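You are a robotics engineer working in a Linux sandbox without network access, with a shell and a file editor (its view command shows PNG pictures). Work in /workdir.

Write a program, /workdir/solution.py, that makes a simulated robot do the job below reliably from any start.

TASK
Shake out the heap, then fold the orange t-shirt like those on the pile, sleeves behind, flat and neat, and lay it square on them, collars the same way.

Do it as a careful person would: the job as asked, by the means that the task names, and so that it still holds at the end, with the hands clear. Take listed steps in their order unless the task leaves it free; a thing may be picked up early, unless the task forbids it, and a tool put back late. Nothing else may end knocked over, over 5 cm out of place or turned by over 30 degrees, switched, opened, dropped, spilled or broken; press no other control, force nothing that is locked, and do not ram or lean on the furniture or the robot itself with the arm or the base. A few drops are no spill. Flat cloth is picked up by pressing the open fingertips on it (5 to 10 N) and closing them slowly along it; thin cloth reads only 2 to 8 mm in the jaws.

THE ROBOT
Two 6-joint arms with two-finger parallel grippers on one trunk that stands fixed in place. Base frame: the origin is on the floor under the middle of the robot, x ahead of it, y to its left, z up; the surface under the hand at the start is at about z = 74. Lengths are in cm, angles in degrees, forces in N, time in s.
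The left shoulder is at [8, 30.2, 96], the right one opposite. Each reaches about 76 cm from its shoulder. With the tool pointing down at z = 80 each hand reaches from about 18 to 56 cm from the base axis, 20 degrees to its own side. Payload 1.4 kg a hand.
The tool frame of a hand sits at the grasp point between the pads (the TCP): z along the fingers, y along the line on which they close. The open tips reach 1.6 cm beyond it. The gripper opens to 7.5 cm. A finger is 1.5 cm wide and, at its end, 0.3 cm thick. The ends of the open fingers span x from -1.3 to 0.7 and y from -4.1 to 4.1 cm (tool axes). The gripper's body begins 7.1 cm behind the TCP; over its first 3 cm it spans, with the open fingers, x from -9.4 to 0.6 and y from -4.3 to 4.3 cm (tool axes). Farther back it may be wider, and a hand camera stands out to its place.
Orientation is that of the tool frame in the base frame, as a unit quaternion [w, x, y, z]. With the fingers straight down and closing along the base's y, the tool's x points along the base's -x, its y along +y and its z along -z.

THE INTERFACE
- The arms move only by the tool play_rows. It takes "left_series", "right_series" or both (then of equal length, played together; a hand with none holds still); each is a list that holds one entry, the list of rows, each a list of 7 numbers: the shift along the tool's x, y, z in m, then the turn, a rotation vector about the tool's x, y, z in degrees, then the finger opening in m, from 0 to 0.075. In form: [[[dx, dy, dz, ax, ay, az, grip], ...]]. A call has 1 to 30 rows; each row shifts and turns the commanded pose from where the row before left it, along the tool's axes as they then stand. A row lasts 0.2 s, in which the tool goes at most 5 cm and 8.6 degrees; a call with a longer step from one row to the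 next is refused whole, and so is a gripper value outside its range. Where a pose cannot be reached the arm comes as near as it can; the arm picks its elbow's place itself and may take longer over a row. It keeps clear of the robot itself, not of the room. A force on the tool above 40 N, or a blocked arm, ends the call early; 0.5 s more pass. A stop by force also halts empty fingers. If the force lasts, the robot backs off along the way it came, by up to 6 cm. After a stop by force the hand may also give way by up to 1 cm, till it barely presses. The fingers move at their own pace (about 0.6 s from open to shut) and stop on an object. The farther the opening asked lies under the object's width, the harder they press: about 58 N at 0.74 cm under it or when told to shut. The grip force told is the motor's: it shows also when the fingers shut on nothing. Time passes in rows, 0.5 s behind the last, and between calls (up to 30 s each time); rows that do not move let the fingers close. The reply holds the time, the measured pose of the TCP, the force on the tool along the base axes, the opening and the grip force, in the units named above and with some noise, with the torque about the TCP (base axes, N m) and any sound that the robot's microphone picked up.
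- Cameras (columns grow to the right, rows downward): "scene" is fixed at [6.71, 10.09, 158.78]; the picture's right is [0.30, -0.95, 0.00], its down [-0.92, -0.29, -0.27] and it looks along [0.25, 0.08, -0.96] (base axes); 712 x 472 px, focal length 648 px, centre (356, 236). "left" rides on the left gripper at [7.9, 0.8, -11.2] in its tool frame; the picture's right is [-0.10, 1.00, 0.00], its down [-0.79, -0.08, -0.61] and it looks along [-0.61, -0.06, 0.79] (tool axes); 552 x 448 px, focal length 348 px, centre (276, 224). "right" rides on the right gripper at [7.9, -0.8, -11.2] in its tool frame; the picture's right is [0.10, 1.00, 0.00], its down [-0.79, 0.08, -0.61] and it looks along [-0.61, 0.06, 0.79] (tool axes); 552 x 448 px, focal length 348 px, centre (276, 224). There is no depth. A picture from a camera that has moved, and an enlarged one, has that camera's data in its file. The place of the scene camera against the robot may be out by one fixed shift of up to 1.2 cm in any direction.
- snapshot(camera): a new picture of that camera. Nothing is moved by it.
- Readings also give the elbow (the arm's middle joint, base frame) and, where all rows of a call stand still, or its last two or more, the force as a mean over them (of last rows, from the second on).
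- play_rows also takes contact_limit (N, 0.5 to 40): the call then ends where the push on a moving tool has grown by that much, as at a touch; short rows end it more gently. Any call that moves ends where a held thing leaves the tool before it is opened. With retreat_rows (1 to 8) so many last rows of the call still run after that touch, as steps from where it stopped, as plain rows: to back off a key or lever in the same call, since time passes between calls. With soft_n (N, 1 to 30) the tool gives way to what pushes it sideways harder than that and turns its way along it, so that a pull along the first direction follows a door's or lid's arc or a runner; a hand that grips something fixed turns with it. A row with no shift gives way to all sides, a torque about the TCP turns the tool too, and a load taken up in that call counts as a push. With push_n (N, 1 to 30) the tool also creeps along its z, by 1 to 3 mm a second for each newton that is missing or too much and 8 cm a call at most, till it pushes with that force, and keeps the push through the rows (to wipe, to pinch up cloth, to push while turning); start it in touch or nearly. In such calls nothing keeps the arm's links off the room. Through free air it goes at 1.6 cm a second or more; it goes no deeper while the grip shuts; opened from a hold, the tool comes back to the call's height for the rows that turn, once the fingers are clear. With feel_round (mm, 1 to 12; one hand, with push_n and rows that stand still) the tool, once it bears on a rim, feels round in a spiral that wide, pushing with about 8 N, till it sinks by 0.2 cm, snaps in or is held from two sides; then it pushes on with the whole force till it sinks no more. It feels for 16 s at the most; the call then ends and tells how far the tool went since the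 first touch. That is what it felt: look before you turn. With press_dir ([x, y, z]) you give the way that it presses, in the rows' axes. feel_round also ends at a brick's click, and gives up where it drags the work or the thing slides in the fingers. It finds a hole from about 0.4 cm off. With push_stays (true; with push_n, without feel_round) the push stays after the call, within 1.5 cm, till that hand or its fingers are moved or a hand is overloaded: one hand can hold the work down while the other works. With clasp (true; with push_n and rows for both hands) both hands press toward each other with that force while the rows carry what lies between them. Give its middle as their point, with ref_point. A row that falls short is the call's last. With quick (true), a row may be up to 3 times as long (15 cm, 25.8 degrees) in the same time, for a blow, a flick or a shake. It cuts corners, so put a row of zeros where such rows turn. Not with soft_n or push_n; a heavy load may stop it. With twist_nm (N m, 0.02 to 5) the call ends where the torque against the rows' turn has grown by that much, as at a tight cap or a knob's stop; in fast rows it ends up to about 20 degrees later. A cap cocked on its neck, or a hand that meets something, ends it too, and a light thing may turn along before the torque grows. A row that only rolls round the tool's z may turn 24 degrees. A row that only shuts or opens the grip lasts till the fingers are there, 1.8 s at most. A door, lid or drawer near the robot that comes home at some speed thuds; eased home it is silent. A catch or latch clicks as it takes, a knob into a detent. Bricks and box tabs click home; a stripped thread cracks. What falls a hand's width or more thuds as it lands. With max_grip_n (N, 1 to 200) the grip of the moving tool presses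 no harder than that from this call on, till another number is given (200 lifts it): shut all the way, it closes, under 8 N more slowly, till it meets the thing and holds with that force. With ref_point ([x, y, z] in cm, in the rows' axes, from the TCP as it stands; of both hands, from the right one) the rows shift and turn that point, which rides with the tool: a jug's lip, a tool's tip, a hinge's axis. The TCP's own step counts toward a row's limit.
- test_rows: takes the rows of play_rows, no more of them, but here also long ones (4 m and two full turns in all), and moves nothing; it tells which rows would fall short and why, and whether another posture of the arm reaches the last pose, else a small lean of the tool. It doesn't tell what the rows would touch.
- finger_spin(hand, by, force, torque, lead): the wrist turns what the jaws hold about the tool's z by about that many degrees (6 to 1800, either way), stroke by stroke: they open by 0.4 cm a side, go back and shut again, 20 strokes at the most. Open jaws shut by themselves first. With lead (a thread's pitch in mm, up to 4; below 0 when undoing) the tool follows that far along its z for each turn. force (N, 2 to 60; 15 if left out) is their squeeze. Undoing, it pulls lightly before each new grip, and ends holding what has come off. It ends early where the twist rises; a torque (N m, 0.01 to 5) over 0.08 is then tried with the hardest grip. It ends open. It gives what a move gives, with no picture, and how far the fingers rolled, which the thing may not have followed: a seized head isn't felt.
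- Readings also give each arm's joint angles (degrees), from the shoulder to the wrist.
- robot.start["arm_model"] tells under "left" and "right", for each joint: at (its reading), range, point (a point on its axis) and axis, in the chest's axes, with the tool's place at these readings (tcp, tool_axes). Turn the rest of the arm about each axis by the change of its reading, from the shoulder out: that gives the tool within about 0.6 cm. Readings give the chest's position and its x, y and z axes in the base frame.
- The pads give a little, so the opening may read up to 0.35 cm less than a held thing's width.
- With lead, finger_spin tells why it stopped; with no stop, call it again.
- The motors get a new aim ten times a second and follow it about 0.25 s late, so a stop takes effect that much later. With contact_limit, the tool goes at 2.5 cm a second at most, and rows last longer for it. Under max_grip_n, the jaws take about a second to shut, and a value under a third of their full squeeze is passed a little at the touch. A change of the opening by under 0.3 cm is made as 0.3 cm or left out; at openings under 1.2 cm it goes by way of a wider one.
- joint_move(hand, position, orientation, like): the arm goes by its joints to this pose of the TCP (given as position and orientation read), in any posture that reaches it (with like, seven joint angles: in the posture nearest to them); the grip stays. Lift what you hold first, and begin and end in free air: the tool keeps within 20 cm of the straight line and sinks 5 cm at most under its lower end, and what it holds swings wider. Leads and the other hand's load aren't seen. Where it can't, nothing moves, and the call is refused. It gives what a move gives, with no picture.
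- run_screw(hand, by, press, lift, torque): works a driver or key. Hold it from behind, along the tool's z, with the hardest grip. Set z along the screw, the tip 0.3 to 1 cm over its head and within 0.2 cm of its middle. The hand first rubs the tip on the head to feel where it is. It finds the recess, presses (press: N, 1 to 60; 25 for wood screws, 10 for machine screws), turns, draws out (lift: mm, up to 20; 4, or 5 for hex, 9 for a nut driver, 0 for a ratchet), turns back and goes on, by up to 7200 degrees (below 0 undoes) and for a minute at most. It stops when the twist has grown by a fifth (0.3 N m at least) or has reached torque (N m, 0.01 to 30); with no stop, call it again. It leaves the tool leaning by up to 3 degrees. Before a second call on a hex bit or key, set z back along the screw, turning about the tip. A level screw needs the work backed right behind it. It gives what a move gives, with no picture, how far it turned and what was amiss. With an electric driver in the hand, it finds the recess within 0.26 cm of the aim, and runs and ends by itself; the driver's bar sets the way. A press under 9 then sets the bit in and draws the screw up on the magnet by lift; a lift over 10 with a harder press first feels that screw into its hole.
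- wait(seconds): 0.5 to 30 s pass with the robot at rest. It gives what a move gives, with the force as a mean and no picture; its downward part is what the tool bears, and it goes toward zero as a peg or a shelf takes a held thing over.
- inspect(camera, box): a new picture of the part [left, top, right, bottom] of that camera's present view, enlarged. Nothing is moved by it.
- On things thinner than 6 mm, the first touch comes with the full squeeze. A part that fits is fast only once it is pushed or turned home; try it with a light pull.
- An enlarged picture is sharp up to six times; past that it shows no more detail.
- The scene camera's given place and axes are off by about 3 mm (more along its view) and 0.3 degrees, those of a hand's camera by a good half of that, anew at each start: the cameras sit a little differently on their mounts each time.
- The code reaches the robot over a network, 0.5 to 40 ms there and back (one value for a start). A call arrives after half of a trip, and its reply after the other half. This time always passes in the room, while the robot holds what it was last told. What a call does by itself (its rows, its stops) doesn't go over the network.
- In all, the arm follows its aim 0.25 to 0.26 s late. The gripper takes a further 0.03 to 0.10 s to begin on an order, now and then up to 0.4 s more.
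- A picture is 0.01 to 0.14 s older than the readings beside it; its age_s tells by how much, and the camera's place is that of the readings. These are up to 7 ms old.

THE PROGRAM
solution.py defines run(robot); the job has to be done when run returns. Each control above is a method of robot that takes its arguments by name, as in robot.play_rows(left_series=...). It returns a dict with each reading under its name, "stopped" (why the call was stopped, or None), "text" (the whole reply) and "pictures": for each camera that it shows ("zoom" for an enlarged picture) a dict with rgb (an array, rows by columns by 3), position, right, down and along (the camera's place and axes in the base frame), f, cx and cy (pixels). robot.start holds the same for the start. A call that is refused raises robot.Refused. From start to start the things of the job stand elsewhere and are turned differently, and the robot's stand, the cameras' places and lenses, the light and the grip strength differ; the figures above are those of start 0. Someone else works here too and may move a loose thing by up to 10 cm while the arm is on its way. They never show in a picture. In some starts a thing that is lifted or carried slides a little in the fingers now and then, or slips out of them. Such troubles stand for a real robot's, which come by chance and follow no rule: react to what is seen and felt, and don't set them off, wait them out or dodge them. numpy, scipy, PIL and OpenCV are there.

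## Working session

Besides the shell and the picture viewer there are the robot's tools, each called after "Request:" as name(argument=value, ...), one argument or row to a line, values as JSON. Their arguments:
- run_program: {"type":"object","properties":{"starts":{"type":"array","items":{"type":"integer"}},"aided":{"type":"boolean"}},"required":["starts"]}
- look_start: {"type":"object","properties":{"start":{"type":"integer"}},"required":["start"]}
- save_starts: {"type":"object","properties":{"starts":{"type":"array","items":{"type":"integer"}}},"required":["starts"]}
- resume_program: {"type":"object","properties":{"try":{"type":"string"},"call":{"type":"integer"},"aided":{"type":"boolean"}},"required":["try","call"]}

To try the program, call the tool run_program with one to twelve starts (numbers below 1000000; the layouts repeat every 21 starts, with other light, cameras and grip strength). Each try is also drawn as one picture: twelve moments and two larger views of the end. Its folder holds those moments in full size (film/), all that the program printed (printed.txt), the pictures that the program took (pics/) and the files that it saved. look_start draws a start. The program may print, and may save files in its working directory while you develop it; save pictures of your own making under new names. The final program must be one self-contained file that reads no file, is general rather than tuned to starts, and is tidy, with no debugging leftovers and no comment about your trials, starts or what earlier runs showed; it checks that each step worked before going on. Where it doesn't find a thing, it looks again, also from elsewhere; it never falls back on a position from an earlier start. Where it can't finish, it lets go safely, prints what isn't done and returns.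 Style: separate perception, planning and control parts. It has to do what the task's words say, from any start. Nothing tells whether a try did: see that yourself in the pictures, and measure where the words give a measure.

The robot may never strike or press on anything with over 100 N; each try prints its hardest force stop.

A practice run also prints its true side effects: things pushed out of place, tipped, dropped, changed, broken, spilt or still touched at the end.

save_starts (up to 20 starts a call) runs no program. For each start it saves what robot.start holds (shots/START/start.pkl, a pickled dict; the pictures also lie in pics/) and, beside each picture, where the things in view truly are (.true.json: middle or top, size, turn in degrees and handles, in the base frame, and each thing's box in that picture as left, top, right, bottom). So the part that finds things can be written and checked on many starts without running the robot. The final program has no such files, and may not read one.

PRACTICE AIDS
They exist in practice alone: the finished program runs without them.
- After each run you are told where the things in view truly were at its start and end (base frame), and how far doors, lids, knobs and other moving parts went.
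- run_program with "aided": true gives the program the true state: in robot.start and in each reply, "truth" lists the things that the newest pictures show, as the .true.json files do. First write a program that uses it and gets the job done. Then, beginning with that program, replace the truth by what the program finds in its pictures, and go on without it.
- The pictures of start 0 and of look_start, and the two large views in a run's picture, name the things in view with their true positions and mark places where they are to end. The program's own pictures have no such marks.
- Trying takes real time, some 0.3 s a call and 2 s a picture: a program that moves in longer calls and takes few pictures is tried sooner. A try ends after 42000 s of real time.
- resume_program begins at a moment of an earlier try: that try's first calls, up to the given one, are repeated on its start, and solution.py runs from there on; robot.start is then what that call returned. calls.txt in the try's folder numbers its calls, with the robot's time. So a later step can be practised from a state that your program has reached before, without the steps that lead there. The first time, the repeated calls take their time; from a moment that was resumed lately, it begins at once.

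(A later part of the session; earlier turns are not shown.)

```bash
cd /workdir; cat src/d_planning.py
```

```text
# ------------------------------------------------------------------ planning

OPEN = 0.075
PUSH_HEIGHT = TABLE + 0.2
SLIDING_RADIUS = 20.0
PINCH_REACH = 57.5
HAND_CAMERA = {side: (vec(7.9, 0.8 * sign, -11.2), np.array([[-0.1 * sign, 1, 0], [-0.79, -0.08 * sign, -0.61],
                                                             [-0.61, -0.06 * sign, 0.79]])) for side, sign in SIGN.items()}
SHUT_TIP = np.array([[x, y, TIP] for x in (0.7, -1.3) for y in (0.3, -0.3)])
FINGER_FLANKS = np.array([[x, y, -3.0] for x in (0.7, -2.3) for y in (1.8, -1.8)])

Pinch = namedtuple("Pinch", "spot deeper closing slack yaw height", defaults=(90.0, None, TABLE))
Pinch.__doc__ = "Where to pinch, the shift for a second try, the line to close along and its leeway, and the tool's preferred yaw."


class Path:
    """A way for one hand, built piece by piece; the n-th pieces of two hands' paths are played together."""

    PARTS = np.linspace(0, 1, 17)[1:, None]

    def __init__(self, side, point, frame, grip):
        self.side = side
        self.points, self.frames, self.grips, self.rows = point[None], frame[None], vec(grip), vec(0)

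    @property
    def end(self):
        return self.points[-1]

    def _extend(self, points, frames, grip, rows):
        count = len(self.PARTS)
        self.points, self.frames = np.concatenate([self.points, points]), np.concatenate([self.frames, frames])
        self.grips = np.append(self.grips, np.full(count, self.grips[-1] if grip is None else grip))
        self.rows = np.append(self.rows, np.full(count, rows / count))
        return self

    def line(self, point, frame=None, grip=None, rows=0, fit=True):
        """Go straight, in at least this many rows; with fit, the tool is turned where the arm's limits call for it."""
        start, point = self.frames[-1], np.asarray(point, float)
        frame = start if frame is None else frame
        spin = Rotation.from_matrix(start.T @ (fit_frame(self.side, point, frame) if fit else frame)).as_rotvec()
        points = self.end + self.PARTS * (point - self.end)
        frames = start @ Rotation.from_rotvec(self.PARTS * spin).as_matrix()
        return self._extend(points, fit_frames(self.side, points, frames) if fit else frames, grip, rows)

    def swing(self, point, frame, grip=None):
        """Go by turning each joint evenly, no lower than the lower end."""
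        first, _ = solve_arm(self.side, self.end, self.frames[-1])
        last, _ = solve_arm(self.side, point, fit_frame(self.side, point, frame))
        chain, frames = arm_chain(self.side, first + self.PARTS * (last - first))
        points = chain[:, -1] + (1 - self.PARTS) * (self.end - arm_chain(self.side, first)[0][-1])
        points[:, 2] = np.maximum(points[:, 2], min(self.end[2], point[2]))
        return self._extend(points, fit_frames(self.side, points, frames), grip, 0)

    def rise(self, height, fit=False):
        return self.line(self.end + max(0, height - self.end[2]) * UP, fit=fit)

    def stay(self, rows, grip=None):
        """Hold still; while the fingers move the hand creeps up, as rows at rest would wait for them."""
        return self.line(self.end + (0 if grip is None else 0.15 * rows) * UP, None, grip, rows, False)


def sample_paths(paths, speed, turn_rate):
    """Cut paths into rows of at most this length and turn: for each hand a list of (point, frame, grip)."""
    effort = np.zeros(max(len(path.points) for path in paths))
    for path in paths:
        steps = np.max([norm(np.diff(path.points, axis=0)) / speed, path.rows[1:],
                        angle_between(path.frames[1:], path.frames[:-1]) / turn_rate], 0)
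        effort[1:len(steps) + 1] = np.maximum(effort[1:len(steps) + 1], steps)
    clock = np.cumsum(effort + 1e-6)
    ticks = np.linspace(clock[0], clock[-1], max(1, int(np.ceil(clock[-1] - 0.02))) + 1)[1:]
    poses = {}
    for path in paths:
        index = np.minimum(np.interp(ticks, clock, np.arange(len(clock))), len(path.points) - 1)
        low = np.minimum(index.astype(int), len(path.points) - 2)
        part = (index - low)[:, None]
        spin = Rotation.from_matrix(np.swapaxes(path.frames[low], 1, 2) @ path.frames[low + 1]).as_rotvec()
        poses[path.side] = list(zip(path.points[low] + part * (path.points[low + 1] - path.points[low]),
                                    path.frames[low] @ Rotation.from_rotvec(part * spin).as_matrix(),
                                    path.grips[np.round(index).astype(int)]))
    return poses


def leaning(side, point):
    """The most upright tool frame that reaches a point."""
    tilt = np.arange(-25, 125, 2.5)
    frames = tool_frame(heading_of(side, point), 90 - tilt)
    short = np.maximum(2 - margins(side, np.tile(point, (len(tilt), 1)), frames).min(-1), 0)
    return frames[(np.abs(tilt) + 30 * short).argmin()]


def parked(side):
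    """A pose that leaves the scene camera's view of the table free."""
    point = at_height(shoulder(side)[:2] + 26 * towards(62 * SIGN[side]), 100)
    return point, leaning(side, point)


def way(side, *points):
    """Poses for one hand through these points, its tool as upright as it can be."""
    return {side: [(point, leaning(side, point)) for point in points]}


class Ridge(namedtuple("Ridge", "half twists", defaults=((0.0, 0.0),))):
    """The line of cloth between the hands: half its length, and each tool's yaw against the way that it faces."""

    def wider(self, by):
        return self._replace(half=self.half + by / 2)

    def options(self, side, point, heading, tilt, before):
        """Poses at a point, tilted forward about this far, in which the hand is clear of the cloth that hangs from it."""
        forward, outward, twist = (grid.ravel() for grid in np.meshgrid(np.arange(-60, 131, 5), np.arange(-48, 49, 8), (-20, 0, 20)))
        frames = turn(1, -forward) @ turn(0, SIGN[side] * outward) @ tool_frame(self.twists[SIDES.index(side)] + twist, 90)
        hull = np.delete(HAND_HULL, (1, 2), 0)
        u, v, z = np.moveaxis(in_tool(np.zeros(3), frames, hull[:, :3]), -1, 0)
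        fouling = 0.7 - (np.sqrt(u ** 2 + np.maximum(SIGN[side] * v, 0) ** 2 + np.maximum(z, 0) ** 2) - hull[:, 3]).min(-1)
        frames = turn(2, heading) @ frames
        points = point - TIP * (frames[:, :, 2] + UP)
        cost = (np.hypot(forward - tilt, outward) + 0.2 * np.maximum(outward - 8, 0) + 0.6 * np.abs(twist) + 10 * np.maximum(fouling, 0)
                + 30 * np.maximum(2 - margins(side, points, frames).min(-1), 0))
        if before:
            cost += 0.01 * angle_between(frames, before[-1][1]) ** 2
        best = cost.argsort()[:30]
        return points[best], frames[best], cost[best]

    def way(self, place, steps):
        """Poses for both hands through steps (u, height[, forward tilt[, turn]]) along a place's axis."""
        poses = {side: [] for side in SIDES}
        for step in steps:
            u, height, tilt, angle = (*step, 0.0, 0.0)[:4]
            line = place.moved(u, 0, angle)
            chosen, _ = apart({side: self.options(side, at_height(line.spot(0, sign * self.half), height), line.heading, tilt, poses[side])
                               for side, sign in SIGN.items()})
            for side in SIDES:
                poses[side].append(chosen[side])
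        return poses

    def within_reach(self, place, steps):
        """The first of these steps that both arms reach with ease, else the last."""
        return next((step for step in steps if all(margins(side, *poses[0]).min() > 1 for side, poses in self.way(place, [step]).items())),
                    steps[-1])


def apart(options, lifted=()):
    """The cheapest pair of the hands' (points, frames, costs) that keeps the arms apart, also with some hands lifted; and their gap."""
    (left, left_frames, left_cost), (right, right_frames, right_cost) = options[LEFT], options[RIGHT]
    gap = np.min([clearance((left[:, None] + lift * (LEFT in lifted) * UP, left_frames[:, None]),
                            (right[None] + lift * (RIGHT in lifted) * UP, right_frames[None])) for lift in {0, 8 * bool(lifted)}], 0)
    cost = left_cost[:, None] + right_cost + 30 * np.maximum(0, 3.5 - gap)
    i, j = np.unravel_index(cost.argmin(), cost.shape)
    return {LEFT: (left[i], left_frames[i]), RIGHT: (right[j], right_frames[j])}, gap[i, j]


def viewpoint(side, spots, wanted, other):
    """The pose from which the hand's camera sees most of these spots, above all the wanted ones, steeply and without glare."""
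    weights = 1 / len(spots) + 1.5 * wanted / (wanted.sum() + 2)
    radius, swing, height, tilt, twist = (grid.ravel() for grid in np.meshgrid(
        np.arange(22, 50, 5), np.arange(-45, 46, 11.25), (97, 103, 109), (-8, 0, 10, 20, 30), np.arange(-100, 101, 25)))
    heading = heading_of(side, np.average(spots, 0, weights)) + swing
    points = shoulder(side) * vec(1, 1, 0) + np.column_stack([(radius * towards(heading)).T, height])
    frames = turn(2, heading) @ turn(1, -tilt) @ tool_frame(twist, 90)
    good = reachable(side, points, frames)
    points, frames, twist = points[good], frames[good], twist[good]
    mount, axes = HAND_CAMERA[side]
    rays = at_height(spots, TABLE + 2) - in_tool(points, frames, mount[None])
    right, down, along = np.moveaxis(rays @ frames @ axes.T, -1, 0)
    right, down = np.abs(right) / np.maximum(along, 0.1), down / np.maximum(along, 0.1)
    free = (right < 0.7) & (down > -0.56) & (down < 0.28) & (right > 0.08 + 0.6 * (down + 0.17))
    score = np.average(free * ramp(-unit(rays)[..., 2], 0.5, 0.8) * (1 - 0.6 * glare(rays)), 1, weights) - 0.0005 * np.abs(twist)
    best = score.argsort()[::-1][:200]
    poses = {side: (points[best], frames[best]), OTHER[side]: other[:2]}
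    best = best[(clearance(poses[LEFT], poses[RIGHT]) > 5).argmax()]
    return points[best], frames[best]


def pressed(side, point, frame):
    """The pose to command for the fingertips to press on cloth; near the shoulder, friction adds more to the push."""
    return braced(side, point, frame, -np.interp(radius_of(side, point), (25, 40), (4.5, 7))[..., None] * UP)


def pinch_options(side, pinch, pile):
    """Poses with the open fingertips pressed down round the spot, and what each costs; the best come first."""
    heading = heading_of(side, pinch.spot)
    yaw, pitch = (grid.ravel() for grid in np.meshgrid(heading + np.arange(-115, 116, 10), np.arange(45, 121, 7.5)))
    twist = np.abs(wrap(2 * (yaw - pinch.closing - 90)) / 2)
    frames = tool_frame(yaw, pitch)
    points = at_height(pinch.spot, pinch.height) - TIP * frames[:, :, 2]
    good = (reachable(side, points - UP, frames) & reachable(side, points + 5 * UP, frames) & (twist <= pinch.slack + 20)
            & (plate_gap(*pressed(side, points, frames)) > 0.9))
    hull, radius = in_tool(points, frames, HAND_HULL[:, :3]), HAND_HULL[:, 3]
    on_pile = np.clip(np.minimum(radius - pile.outside(hull, FOLDED_SIZE), radius + PILE_TOP - hull[..., 2]), 0, 4).max(-1)
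    cost = (twist * min(1, 30 / pinch.slack) + 4 * np.maximum(twist - pinch.slack - 5, 0) + 0.6 * np.abs(pitch - 90)
            + 0.1 * np.abs(wrap(yaw - heading)) + 8 * on_pile)
    if pinch.yaw is not None:
        cost += np.maximum(0, np.abs(wrap(yaw - pinch.yaw)) - 20)
    best = [k for k in cost.argsort() if good[k]][:60]
    if not best or radius_of(side, pinch.spot) > PINCH_REACH + 3:
        raise Trouble("the cloth lies out of reach")
    return points[best], frames[best], cost[best]


def plan_pinches(pinches, resting, pile):
    """Poses for one or two pinches at once that keep the arms apart; a hand without one stays at its resting pose."""
    options = {side: pinch_options(side, pinches[side], pile) if side in pinches
               else (resting[side][0][None], resting[side][1][None], vec(0)) for side in SIDES}
    chosen, gap = apart(options, pinches)
    if gap < 1:
        raise Trouble("the arms would meet")
    return {side: chosen[side] for side in pinches}


def after_push(origin, heading, push):
    """Where pushes (place on the edge, inward normal and travel, in the pile's axes) take a pile that slides evenly."""
    spot, normal, travel = push[..., :2], push[..., 2:4], push[..., 4]
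    lever = spot[..., 0] * normal[..., 1] - spot[..., 1] * normal[..., 0]
    shift = travel / (1 + (lever / SLIDING_RADIUS) ** 2)
    angle = np.degrees(shift * lever / SLIDING_RADIUS ** 2)
    return origin + (shift * np.sinc(angle / 360))[..., None] * turned(normal, heading + angle / 2), heading + angle


def push_cost(origin, heading, push, bench):
    """How awkward these pushes are for the right arm; while the shirt is on the bench, also those that will undo them."""
    cost = 3 + 0.08 * push[..., 4]
    for part in (0, 1):
        centre, angle = after_push(origin, heading, push * (1, 1, 1, 1, part))
        for back in (0, 1) if bench else (0,):
            normal = turned(push[..., 2:4], angle) * (1 - 2 * back)
            spot = centre + turned(push[..., :2] + back * BOARD_SIZE * push[..., 2:4], angle) - 4 * (part == back) * normal
            outward = (unit(spot - shoulder(RIGHT)[:2]) * normal).sum(-1)
            radius = radius_of(RIGHT, spot)
            excess = np.max([radius - np.interp(outward, (-0.8, -0.1), (54, 58)), 19 - radius, 21 - spot[..., 0]], 0)
            if bench and not back:
                excess = np.maximum(excess, -2 * bench.moved(18).outside(spot, (46, 78)))
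            cost = cost + 0.5 * np.maximum(excess, 0) ** 2
    return cost


def lay_strain(origin, heading, bench):
    """How far the arms would have to overreach to lay the shirt on a pile at these places, or it would shove the shirt."""
    def spot(u, v):
        return origin + turned(vec(u, v), heading)

    near_right = spot(-17, -14.3)
    shove = np.max([np.min(((33, 27) + bench.local(spot(u, BOARD_SIZE[1] / 2)) * (-1, 1)), -1) for u in range(-19, 20, 6)], 0)
    excess = np.stack([radius_of(LEFT, near_right) - np.interp(heading, (-35, -10), (61.5, 59.5)), 24 - near_right[..., 0],
                       radius_of(RIGHT, spot(7, 25)) - 72, radius_of(RIGHT, spot(-17, 18)) - 53, shove])
    return (np.maximum(excess, 0) ** 2).sum(0) / 3


def plan_push(pile, misfit, bench):
    """The first of up to three pushes that lower the misfit of the pile's place most cheaply; None if none pays."""
    pushes = np.array([[*((BOARD_SIZE / 2 - 4) * part * np.abs(normal[::-1]) - BOARD_SIZE / 2 * normal), *normal, travel]
                       for normal in np.array([(1, 0), (-1, 0), (0, 1), (0, -1)]) for part in np.linspace(-1, 1, 9)
                       for travel in (3.5, *range(5, 36, 2))])
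    origin, heading, spent, first = pile.origin[None], vec(pile.heading), vec(0), None
    least, best = misfit(origin, heading)[0], None
    for _ in range(3):
        spent = (spent[:, None] + push_cost(origin[:, None], heading[:, None], pushes, bench)).ravel()
        origin, heading = after_push(origin[:, None], heading[:, None], pushes)
        origin, heading = origin.reshape(-1, 2), heading.ravel()
        first = np.arange(len(pushes)) if first is None else np.repeat(first, len(pushes))
        left_over = misfit(origin, heading)
        if (spent + left_over).min() < least:
            least, best = (spent + left_over).min(), pushes[first[(spent + left_over).argmin()]]
        keep = (spent + 0.5 * np.sqrt(left_over)).argsort()[:150]
        origin, heading, spent, first = origin[keep], heading[keep], spent[keep], first[keep]
    return best


def push_poses(pile, push):
    """Steadily turning poses in which the shut fingertips lead along a push, low on the board's edge."""
    yaw, ahead, across = (grid.ravel() for grid in np.meshgrid(np.arange(-180, 180, 10), *[np.arange(-48, 49, 6)] * 2))
    frames = turn(1, ahead) @ turn(0, across) @ tool_frame(yaw, 90)
    lean = np.degrees(np.arccos(-frames[:, 2, 2]))
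    corners, flanks = (in_tool(np.zeros(3), frames, outline) for outline in (SHUT_TIP, FINGER_FLANKS))
    total, steps = None, []
    for part in np.linspace(0, 1, 2 + int(push[4] / 4)):
        place = Place(*after_push(pile.origin, pile.heading, push * (1, 1, 1, 1, part)))
        inward = at_height(push[2:4] @ place.axes, 0)
        lead = np.exp(6 * corners @ inward)
        touch = (corners * lead[..., None]).sum(1) / lead.sum(1)[:, None]
        below = touch[:, 2] - corners[..., 2].min(1)
        points = at_height(place.spot(*push[:2]), PUSH_HEIGHT) - touch + below[:, None] * UP
        room = np.min([margins(RIGHT, points + 2 * inward, frames).min(-1),
                       *(margins(RIGHT, points - 4 * inward + lift * UP, frames)[:, :-1].min(-1) + 2 for lift in (-4, 5))], 0)
        cost = (0.1 * lean + 10 * below + 15 * np.maximum((flanks @ inward).max(-1) - touch @ inward + 0.6, 0)
                + 6 * np.maximum(3 - room, 0))
        keep = cost.argsort()[:300]
        cost, before = cost[keep], None
        if steps:
            ways = total + 0.04 * angle_between(frames[keep][:, None], steps[-1][1]) ** 2
            cost, before = cost + ways.min(1), ways.argmin(1)
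        total = cost
        steps.append((points[keep], frames[keep], inward, before))
    note("push cost", total.min() / len(steps))
    k, chosen = total.argmin(), []
    for points, frames, inward, before in steps[::-1]:
        chosen.insert(0, (points[k], frames[k], inward))
        k = before[k] if before is not None else k
    return chosen
```

```bash
cd /workdir; cat src/e_control.py
```

```text
# ------------------------------------------------------------------ control


class Arms:
    """Drives both hands and keeps track of what they were last told."""

    def __init__(self, robot):
        self.robot, self.state = robot, robot.start
        self.command = {side: (*self.pose(side), OPEN) for side in SIDES}
        self.adrift = set()  # hands whose commanded pose is known only roughly, as a move ended early

    def pose(self, side):
        w, x, y, z = self.state[side + "_orientation"]
        return vec(*self.state[side + "_position"]), Rotation.from_quat([x, y, z, w]).as_matrix()

    def clock(self):
        return self.state["clock"] - self.robot.start["clock"]

    def gap(self, side):
        return self.state[side + "_finger_gap"]

    def holds(self, side):
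        return self.command[side][2] == 0 and self.gap(side) > 0.07

    def holders(self):
        return [side for side in SIDES if self.holds(side)]

    def path(self, side):
        return Path(side, *self.command[side])

    def play(self, poses, **options):
        """Play one row for each (point, frame, grip); a call that ends early is a Trouble."""
        for first in range(0, len(next(iter(poses.values()))), 30):
            series, before = {}, dict(self.command)
            for side, steps in poses.items():
                rows = []
                for point, frame, grip in steps[first:first + 30]:
                    origin, axes, _ = self.command[side]
                    spin = Rotation.from_matrix(axes.T @ frame).as_rotvec(degrees=True)
                    rows.append([*map(float, axes.T @ (point - origin) / 100), *map(float, spin), round(float(grip), 4)])
                    self.command[side] = (point, frame, grip)
                series[side + "_series"] = [rows]
            note("check", self, poses, first)
            try:
                self.state = self.robot.play_rows(**series, **options)
            except self.robot.Refused as refusal:
                self.command = before
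                raise Trouble(f"a move was refused: {refusal}")
            note("moved", self, poses)
            if self.state["stopped"] or "out of reach" in self.state["text"]:
                for side in poses:
                    self.command[side] = (*self.pose(side), min(OPEN, self.gap(side) / 100) * (self.gap(side) > 1.5))
                    self.adrift.add(side)
                raise Trouble(f"a move ended early: {self.state['stopped'] or 'out of reach'}")

    def follow(self, paths, speed=4.6):
        """Play paths together at this many cm a row."""
        if speed > 5:
            self.play(sample_paths(list(paths), speed, 2 * speed), quick=True)
        else:
            self.play(sample_paths(list(paths), speed, 8))

    def travel(self, goals, grip=None, low=None):
        """Swing free hands to their poses, one after the other if they would meet; then straight down to low."""
        plans = []
        for late in (None, *goals):
            paths = {}
            for side in SIDES:
                path = paths[side] = self.path(side)
                path.rise(TABLE + 3).rise(min(85, goals[side][0][2]) if side in goals else 0, fit=True)
                for its_turn in (side != late, side == late):
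                    path.swing(*goals[side], grip) if its_turn and side in goals else path.stay(0)
            gap = clearance(*[(paths[side].points, paths[side].frames) for side in SIDES])[2 * len(Path.PARTS):].min()
            plans.append((gap, paths))
            if gap > 2.5:
                break
        paths = max(plans, key=lambda plan: plan[0])[1]
        if low is not None:
            for side in goals:
                paths[side].stay(0.7).line(*low[side], rows=2, fit=False)
        self.follow([paths[side] for side in goals], speed=8)

    def anchor(self, side):
        """Tell a hand in free air its pose anew, if that has become uncertain."""
        if side in self.adrift:
            point, frame, _ = self.command[side]
            x, y, z, w = Rotation.from_matrix(frame).as_quat().tolist()
            try:
                self.state = self.robot.joint_move(hand=side, position=point.tolist(), orientation=[w, x, y, z],
                                                   like=list(self.state[side + "_joint angles"]))
            except self.robot.Refused:
                return
            note("anchored", side, self.pose(side)[0] - point, angle_between(self.pose(side)[1], frame))
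            self.adrift.remove(side)

    def hover(self, poses, opening):
        """Bring the open fingers just over the poses at which they will pinch."""
        self.travel({side: (point + 8 * UP, frame) for side, (point, frame) in poses.items()}, opening,
                    {side: (point + 2 * UP, frame) for side, (point, frame) in poses.items()})

    def press_and_close(self, poses):
        """Press the open fingertips on the cloth and shut them slowly along it."""
        paths = []
        for side, (point, frame) in poses.items():
            point = point - at_height(0.4 * towards(heading_of(side, point)), 0)
            path = self.path(side).line(point + 1.8 * UP, frame, rows=1, fit=False).line(point, frame, rows=2, fit=False)
            paths.append(path.line(*pressed(side, point, frame), rows=3, fit=False).stay(1))
        rows = sample_paths(paths, 4.6, 8)
        for steps in rows.values():
            point, frame, opening = steps[-1]
            grips = [*np.linspace(opening, 0.015, int(opening / 0.0075))[1:], 0, 0, 0]
            # The hand trembles a little, as rows at rest would each wait for the fingers.
            steps += [(point + (0.16 * (k % 2 == 0) + 0.3 * k / len(grips)) * UP, frame, grip) for k, grip in enumerate(grips)]
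        self.play(rows)

    def let_go(self, sides=SIDES):
        """Open the fingers a little, then lift them off the cloth."""
        paths = []
        for side in sides:
            path = self.path(side).stay(2, max(0.03, self.command[side][2]))
            back = np.clip(radius_of(side, path.end) - 60, 0, 5) * towards(heading_of(side, path.end))
            paths.append(path.line(path.end + at_height(-back, np.clip(110 - path.end[2], 0, 7))))
        if paths:
            self.follow(paths)

    def span(self):
        """How far apart the hands' fingertips are."""
        left, right = (self.pose(side)[0] + TIP * self.command[side][1][:, 2] for side in SIDES)
        return norm(left - right)

    def ridge(self, heading):
        """The ridge that the hands hold now, if it faces this way."""
        return Ridge(self.span() / 2, tuple(wrap(yaw_of(self.command[side][1]) - heading) for side in SIDES))

    def carry(self, ways, speed=4.6, rest=0):
        """Take what the hands hold through these poses, then rest some rows."""
        paths = []
        for side, poses in ways.items():
            path = self.path(side).rise(TABLE + 3)
            for pose in poses:
                path.line(*pose)
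            paths.append(path.stay(rest))
        self.follow(paths, speed)

    def whip(self, ways):
        """Throw what the hands hold through these poses, one quick row for each."""
        rows = {side: [] for side in ways}
        for side, poses in ways.items():
            _, frame, grip = self.command[side]
            for point, wanted in poses:
                spin = Rotation.from_matrix(frame.T @ wanted).as_rotvec(degrees=True)
                frame = frame @ Rotation.from_rotvec(spin * min(1, 20 / max(norm(spin), 1e-6)), degrees=True).as_matrix()
                rows[side].append((point, frame, grip))
        self.play(rows, quick=True)

    def tauten(self, ridge, place, height):
        """Draw the hands apart till the cloth holds them back; gives the ridge at its own length."""
        while ridge.half < 41 and 2 * ridge.half - self.span() < 2.4:
            ridge = ridge.wider(3.6)
            self.carry(ridge.way(place, [(0, height)]), speed=1.8)
        note("taut", 2 * ridge.half, self.span())
        return ridge.wider(-1.3 * (2 * ridge.half - self.span()))

    def _feel_table(self, point, frame):
        """Touch down with the right hand's shut fingertips; gives how far below their reading they really are."""
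        point = point + (TABLE - in_tool(point, frame, SHUT_TIP)[:, 2].min()) * UP
        self.travel({RIGHT: (point + 13 * UP, frame)}, 0.0, {RIGHT: (point + 4 * UP, frame)})
        self.follow([self.path(RIGHT).line(*braced(RIGHT, point, frame, -1.5 * UP), rows=6, fit=False).stay(1)])
        sag = in_tool(*self.pose(RIGHT), SHUT_TIP)[:, 2].min() - TABLE
        note("sag", sag)
        return np.clip(sag, -0.3, 0.2)

    def push_pile(self, pile, push):
        """Push the pile by its board with the right hand, keeping the fingertips just off the table."""
        poses = push_poses(pile, push)
        point, frame, inward = poses[0]
        sag = self._feel_table(point - 4 * inward, frame)
        ways = [(point - 2.5 * inward, frame)] + [(point + inward * min(step, 1), frame)
                                                  for step, (point, frame, inward) in enumerate(poses)]
        raised = 0.0
        for point, frame in ways:
            self.follow([self.path(RIGHT).line(point + (sag + raised) * UP, frame, rows=2, fit=False)], speed=1.8)
            note("step", raised, {RIGHT: self.pose(RIGHT)[0] - point - sag * UP})
            raised += 0.7 * np.clip(point[2] + sag - self.pose(RIGHT)[0][2], -0.7, 0.35)
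        path, inward = self.path(RIGHT), poses[-1][2]
        self.follow([path.line(path.end - 3.5 * inward + 0.8 * UP, rows=2, fit=False).line(path.end - inward + 12 * UP)])


class Eyes:
    """Takes pictures, and remembers how each camera renders the table."""

    def __init__(self, robot, arms):
        self.robot, self.arms, self.wood_colours = robot, arms, {}
        self.wood_colours[LEFT] = View(robot.start["pictures"][LEFT], (*arms.pose(LEFT), arms.gap(LEFT))).wood_colour

    def _view(self, camera, picture):
        hand = (*self.arms.pose(camera), self.arms.gap(camera)) if camera in SIDES else None
        view = View(picture, hand, self.wood_colours.get(camera))
        self.wood_colours[camera] = view.wood_colour
        note("view", camera, picture, view)
        return view

    def glance(self, camera):
        return self._view(camera, self.robot.snapshot(camera=camera)["pictures"][camera])

    def look(self, camera):
        """A view from a camera, and a closer, darker one where part of the table is burnt out."""
        views = [self.glance(camera)]
        box = views[0].burnt_box()
        if box:
            views.append(self._view(camera, self.robot.inspect(camera=camera, box=box)["pictures"]["zoom"]))
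        return views

    def look_at(self, side, spots, wanted):
        """Views of some spots, above all the wanted ones, from a pose of the hand that is made for them."""
        self.arms.travel({side: viewpoint(side, spots, wanted, self.arms.command[OTHER[side]])}, 0.0)
        return self.look(side)

    def look_down(self, side, point):
        """Views from just above a point, where the slant of the hand's camera matters least."""
        frame = leaning(side, point + 8 * UP)
        self.arms.travel({side: (point + 8 * UP + at_height(2.5 * frame[:, 0], 0), frame)}, OPEN)
        return self.look(side)
```

```bash
cd /workdir; cat src/c_perception.py
```

```text
# ------------------------------------------------------------------ perception

CELL = 0.25
GRID = np.stack(np.meshgrid(np.arange(0, 105, CELL), np.arange(-100, 70, CELL), indexing="ij"), -1)
WORK_AREA = np.stack(np.mgrid[27:80, -55:48], -1).astype(float)
USUAL_WOOD = vec(0.26, 0.42)
ORANGE_WEIGHTS = [(30.0, 58.5, -3.0), (-15.0, 24.0, 39.5), (-0.7, -9.1, 0.6)]  # at dark, middling and bright green values
FINGER_OUTLINE = np.array([[0.9, -0.2, 2.1], [0.9, 0.7, 2.1], [-1.4, -0.2, 2.1], [-1.4, 0.7, 2.1],
                           [0.9, -0.2, -7.5], [0.9, 3.0, -7.5], [0.9, 2.9, -4.0], [-3.0, 2.9, -4.0]])
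PALM_OUTLINE = np.array([[x, y, z] for x in (-6.0, 1.2) for y in (-5.3, 5.3) for z in (-6.9, -10.0)])


def blur(image, sigma):
    return cv2.GaussianBlur(image.astype(np.float32), (0, 0), sigma)


def ramp(value, low, high):
    return np.clip((value - low) / (high - low), 0, 1)


def disc(radius):
    size = 2 * int(round(radius / CELL)) + 1
    return cv2.getStructuringElement(cv2.MORPH_ELLIPSE, (size, size))


def glare(rays):
    """How much a ray's slant toward the light behind the table may wash colours out (0 to 1)."""
    return ramp(rays[..., 0] / np.maximum(-rays[..., 2], 1e-6), 0.3, 0.75)


class View:
    """One picture with its camera, and for each pixel how much it looks like cloth, wood or neither."""

    def __init__(self, picture, hand=None, wood_colour=None):
        self.origin = vec(*picture["position"])
        self.axes = np.array([picture["right"], picture["down"], picture["along"]], float)
        self.focal, self.centre = picture["f"], vec(picture["cx"], picture["cy"]) - 0.5
        self.hand = hand
        self.rgb = blur(np.asarray(picture["rgb"]), 0.9)
        self.free = np.ones(self.rgb.shape[:2], np.float32)
        if hand is not None:
            self._hide_gripper(*hand)
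        red, green, blue = np.moveaxis(np.log(self.rgb + 14), -1, 0)
        self.shade, self.tint = green, np.stack([red - green, green - blue], -1)
        self.wood_colour = self._find_wood_colour() if wood_colour is None else wood_colour
        self._classify(USUAL_WOOD if self.wood_colour is None else self.wood_colour)

    def _hide_gripper(self, point, frame, gap):
        fingers = [(FINGER_OUTLINE + vec(0, gap / 2, 0)) * vec(1, sign, 1) for sign in (1, -1)]
        for outline in fingers + [PALM_OUTLINE]:
            pixels = np.clip(self.project(in_tool(point, frame, outline)), -2e4, 2e4)
            cv2.fillConvexPoly(self.free, cv2.convexHull(pixels.astype(np.int32)), 0)

    def _find_wood_colour(self):
        """The table's tint under this camera's cast: the least red of the warm colours in the work area."""
        points = at_height(WORK_AREA, TABLE)
        rgb, tint = self.sample(self.rgb, points), self.sample(self.tint, points)
        tint = tint[(self.sample(self.free, points) > 0.9) & (self.steepness(points) > 0.6) & (rgb[..., 0] < 235)
                    & (rgb[..., 1] > 50) & (tint[..., 0] > 0.11) & (tint[..., 1] > 0.22)]
        if len(tint) < 200:
            return None
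        return np.median(tint[tint[:, 0] < np.percentile(tint[:, 0], 20) + 0.1], 0)

    def _classify(self, wood_colour):
        """In the shade cloth is redder than wood; in bright light, where the red burns out, it is the yellower of the two."""
        red, green = self.rgb[..., 0], self.rgb[..., 1]
        reddish, yellowish = np.moveaxis(self.tint - wood_colour.astype(np.float32), -1, 0)
        self.burnt = ramp(red, 225, 248)
        warm = ramp(np.minimum(reddish + 0.3 * self.burnt + 0.14, yellowish + 0.24), -0.03, 0.03)
        legible = self.free * ramp(red, 25, 45) * ramp(green, 240, 195)
        by_red, by_yellow, bias = (np.float32(np.interp(green, (40, 140, 200), weights)) for weights in ORANGE_WEIGHTS)
        orange = by_red * reddish + by_yellow * yellowish + bias + 8 * float((wood_colour - USUAL_WOOD).sum())
        bright = ramp(green, 135, 175)
        usual = np.median(np.append(orange[(orange > 2) & (legible * warm > 0.5) & (bright < 0.5)], np.full(2000, 5)))
        orange = ramp(orange - (1 - bright) * np.clip(0.5 * usual - 3, -0.6, 2) - (1 + 6 * bright) * self._grain(legible * warm), -1.5, 1.5)
        self.cloth, self.wood, self.grey = legible * warm * orange, legible * warm * (1 - orange), legible * (1 - warm)

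    def _grain(self, warm):
        """For each pixel whether stripes run along the table's length round it: above 0 on wood, below 0 on smooth cloth."""
        points, cell = at_height(GRID[::2, ::2], TABLE), 2 * CELL
        weight = (self.sample(warm, points) > 0.3) * (self.steepness(points) > 0.45)
        blue = self.sample(np.log(blur(self.rgb[..., 2], 1.0) + 14), points)

        def mean(values, radius):
            return blur(values * weight, radius / cell) / (blur(weight, radius / cell) + 1e-4)

        across, along = np.square(np.gradient(mean(blue, 0.5) - mean(blue, 1.3)))
        grain = np.maximum(mean((across - along) / np.maximum(across + along, 0.012 ** 2) - 0.35, 2.5), -0.35)
        corners = np.float32([[0, 0], [1, 0], [1, 1], [0, 1]]) * 40 + (160, 120)
        local = (points[corners[:, 1].astype(int), corners[:, 0].astype(int)] - self.origin) @ self.axes.T
        mapping = cv2.getPerspectiveTransform(np.float32(corners), np.float32(self.centre + self.focal * local[:, :2] / local[:, 2:]))
        return cv2.warpPerspective(np.float32(grain), mapping, self.free.shape[::-1])

    def burnt_box(self):
        """The part of the picture in which the work area is overexposed, if there is much of it."""
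        points = at_height(WORK_AREA, TABLE)
        burnt = (self.sample(self.free * (self.rgb[..., 1] > 190) * self.burnt, points) > 0.5) & (self.steepness(points) > 0.65)
        if burnt.sum() < 250:
            return None
        low, high = np.percentile(self.project(points[burnt]), [1, 99], axis=0)
        size = vec(*self.free.shape[::-1])
        half = np.maximum((high - low) / 2 + 10, size / 6)
        return [int(edge) for edge in np.clip([(low + high) / 2 - half, (low + high) / 2 + half], 0, size).ravel()]

    def moved(self, spin, shift):
        """This hand's view, had the hand been turned about its TCP and shifted that much."""
        view, spin = copy(self), Rotation.from_rotvec(spin, degrees=True).as_matrix()
        view.axes, view.origin = self.axes @ spin.T, self.hand[0] + at_height(shift, 0) + spin @ (self.origin - self.hand[0])
        return view

    def project(self, points):
        local = (points - self.origin) @ self.axes.T
        return self.centre + self.focal * local[..., :2] / np.maximum(local[..., 2:], 0.1)

    def sample(self, image, points):
        """The image's values at a 2-D array of points; 0 outside the picture."""
        pixels = self.project(points).astype(np.float32)
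        return cv2.remap(image.astype(np.float32, copy=False), pixels, None, cv2.INTER_LINEAR)

    def through(self, points, height):
        """Where the rays to these points cross another height."""
        rays = points - self.origin
        return self.origin + rays * ((height - self.origin[2]) / rays[..., 2:])

    def steepness(self, points):
        return -unit(points - self.origin)[..., 2]

    def evidence(self, points):
        """Cloth, wood and grey at a 2-D array of points, each weighted by how far this view can be trusted there."""
        trust = ramp(self.steepness(points), 0.5, 0.75) * (1.0 if self.hand is None else 0.4)
        pale = trust * (1 - 0.8 * glare(points - self.origin))
        return np.array([trust * self.sample(self.cloth, points), pale * self.sample(self.wood, points),
                         pale * self.sample(self.grey, points)])

    def off_pile(self, points, pile, size, low, high):
        """How far the rays to these points pass by a block on the pile's place."""
        return np.min([pile.outside(self.through(points, height), size) for height in np.linspace(low, high, 3)], 0)


def hand_error(view, references, centre, reach):
    """The turn and the shift of a hand that make its view of the cloth's edges round a spot agree with other views."""
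    cell = 0.3 + reach / 100
    steps = np.arange(-reach, reach, cell)
    points = at_height(centre + np.stack(np.meshgrid(steps, steps, indexing="ij"), -1), TABLE + 0.4)
    cloth, wood, _ = sum(reference.evidence(points) for reference in references)
    target, known = (cloth - wood) / (cloth + wood + 0.01), ramp(cloth + wood, 0.1, 0.3) * ramp(view.steepness(points), 0.4, 0.55)
    colours = np.dstack([view.cloth, view.wood])

    def misfit(p, softness):
        cloth, wood = np.moveaxis(view.moved(p[:3], p[3:]).sample(colours, points), -1, 0)
        return np.append(blur(known * (cloth - wood - target * (cloth + wood)), softness / cell)[::2, ::2], p * (0.5, 0.5, 0.5, 1.1, 1.1))

    def slopes(p, softness):
        return np.stack([misfit(p + step, softness) - misfit(p - step, softness) for step in 0.15 * np.eye(5)], 1) / 0.3

    p = np.zeros(5)
    for softness in (1.8, 0.7):
        for _ in range(4):
            errors, slope = misfit(p, softness), slopes(p, softness)
            weights = np.append(1 / np.hypot(1, errors[:-5] / 0.4), np.ones(5))
            p = p - np.linalg.solve(slope.T * weights @ slope, slope.T * weights @ errors)
    return p[:3], p[3:]


def pile_misfit(samples, pile, softness):
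    """How badly a pile at this place explains the sampled colours."""
    total = 0.0
    for view, points, cloth, wood, grey in samples:
        shirts = ramp(view.off_pile(points, pile, FOLDED_SIZE + 0.2, BOARD_TOP + 0.7, PILE_TOP - 0.6), softness, -softness)
        rim = ramp(view.off_pile(points, pile, BOARD_SIZE, TABLE, BOARD_TOP), softness, -softness) * (1 - shirts)
        total += shirts @ (wood - cloth) + rim @ (wood - 0.5 * grey)
    return total


def cloth_vote(views, points):
    """From 1 where the views agree on cloth to -1 where they agree on wood; 0 where neither is seen."""
    cloth, wood, _ = sum(view.evidence(points) for view in views)
    return (cloth - wood) / (cloth + wood + 0.05)


def unseen(views, spots):
    """Which of these spots on the table show neither cloth nor wood."""
    return sum(view.evidence(at_height(spots, TABLE + 1)[None])[:2, 0].sum(0) for view in views) < 0.15


def pile_candidates(views, guess):
    """The best rough place for a rectangle of the pile's size: near the guess, or else anywhere, with the best one across it."""
    points = at_height(GRID[::4, ::4], PILE_TOP - 1)
    score = cloth_vote(views, points).astype(np.float32)
    near = norm(points[..., :2] - guess.origin) < 16 if guess else True
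    offsets = np.stack(np.mgrid[-30:31, -30:31], -1)
    found = []
    for heading in guess.heading + np.arange(-36, 37, 6) if guess else range(-90, 90, 6):
        gap = Place(vec(0, 0), heading).outside(offsets, FOLDED_SIZE)
        match = near * cv2.filter2D(score, -1, (gap < -0.5) - 0.4 * ((gap > 1) & (gap < 5)), borderType=cv2.BORDER_CONSTANT)
        found.append((match.max(), Place(points.reshape(-1, 3)[match.argmax(), :2], heading)))
    best = max(found, key=lambda item: item[0])[1]
    across = [item for item in found if abs(wrap(2 * (item[1].heading - best.heading))) > 130]
    return [best, guess or max(across, key=lambda item: item[0])[1]]


def fit_pile(views, pile):
    """Refine the pile's place."""
    for reach, softness, stride in ((8, 2.0, 4), (4.5, 0.5, 2)):
        points = at_height(GRID[::stride, ::stride], PILE_TOP - 2)
        points = points[np.abs(pile.outside(points, FOLDED_SIZE + 2)) < reach][None]
        samples = []
        for view in views:
            colours = view.evidence(points)[:, 0]
            seen = colours.sum(0) > 0.02
            samples.append((view, points[0, seen], *colours[:, seen]))
        simplex = softness * np.vstack([np.zeros(3), np.diag([1.0, 1.0, 3.0])])
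        fit = minimize(lambda p: pile_misfit(samples, pile.moved(*p), softness) + 0.02 * p @ p, np.zeros(3),
                       method="Nelder-Mead", options={"initial_simplex": simplex, "xatol": 0.05, "fatol": 0.5})
        pile = pile.moved(*fit.x)
    return pile


def overhang(views, pile):
    """How far cloth sticks out beside the pile, in views that are taken from one place."""
    points = at_height(pile.origin + np.stack(np.mgrid[-28:28:0.5, -24:24:0.5], -1) @ pile.axes, PILE_TOP + 1)
    cloth, wood, grey = sum(view.evidence(points) for view in views)
    labels, _ = ndimage.label(ndimage.binary_opening((cloth > wood + grey) & (cloth > 0.1), np.ones((3, 3))))
    attached = (labels > 0) & np.isin(labels, labels[pile.outside(points, FOLDED_SIZE) < -3])
    return views[0].off_pile(points, pile, FOLDED_SIZE, PILE_TOP - 2, PILE_TOP + 4)[attached].max(initial=0)


def lettering(views, pile):
    """How much the tint varies where the pile's print would be."""
    points = at_height([[pile.spot(u, v) for v in np.arange(-7, 7, 0.3)] for u in np.arange(-11, -4, 0.3)], PILE_TOP)
    spreads, weights = [], []
    for view in views:
        seen = view.sample(view.cloth + view.wood, points) > 0.5
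        spreads.append(np.abs(np.diff(view.sample(view.tint[..., 0], points)[::3], axis=0))[seen[:-3:3] & seen[3::3]].sum())
        weights.append(seen.sum() / 3)
    return sum(spreads) / (sum(weights) + 1)


def find_pile(views, guess, search):
    """The pile's place, heading toward its collars, and how much of its rim was seen to fit (0 to 1)."""
    points = GRID[::2, ::2]
    fits = []
    for start in pile_candidates(views, guess) if search else [guess]:
        pile = fit_pile(views, start)
        rim = at_height(points[np.abs(pile.outside(points, FOLDED_SIZE) + 2.5) < 1], PILE_TOP)
        round_it = at_height(points[np.abs(pile.outside(points, BOARD_SIZE) - 3) < 1], TABLE)
        fits.append(((cloth_vote(views, rim[None]) > 0).mean() * (cloth_vote(views, round_it[None]) < -0.2).mean() ** 0.5, pile))
    quality, pile = max(fits, key=lambda fit: fit[0])
    if guess is None:
        note("lettering", 100 * lettering(views, pile), 100 * lettering(views, pile.moved(angle=180)))
        pile = pile.moved(angle=180 * (lettering(views, pile.moved(angle=180)) > 1.5 * lettering(views, pile)))
    return Place(pile.origin, wrap(pile.heading)), quality
```

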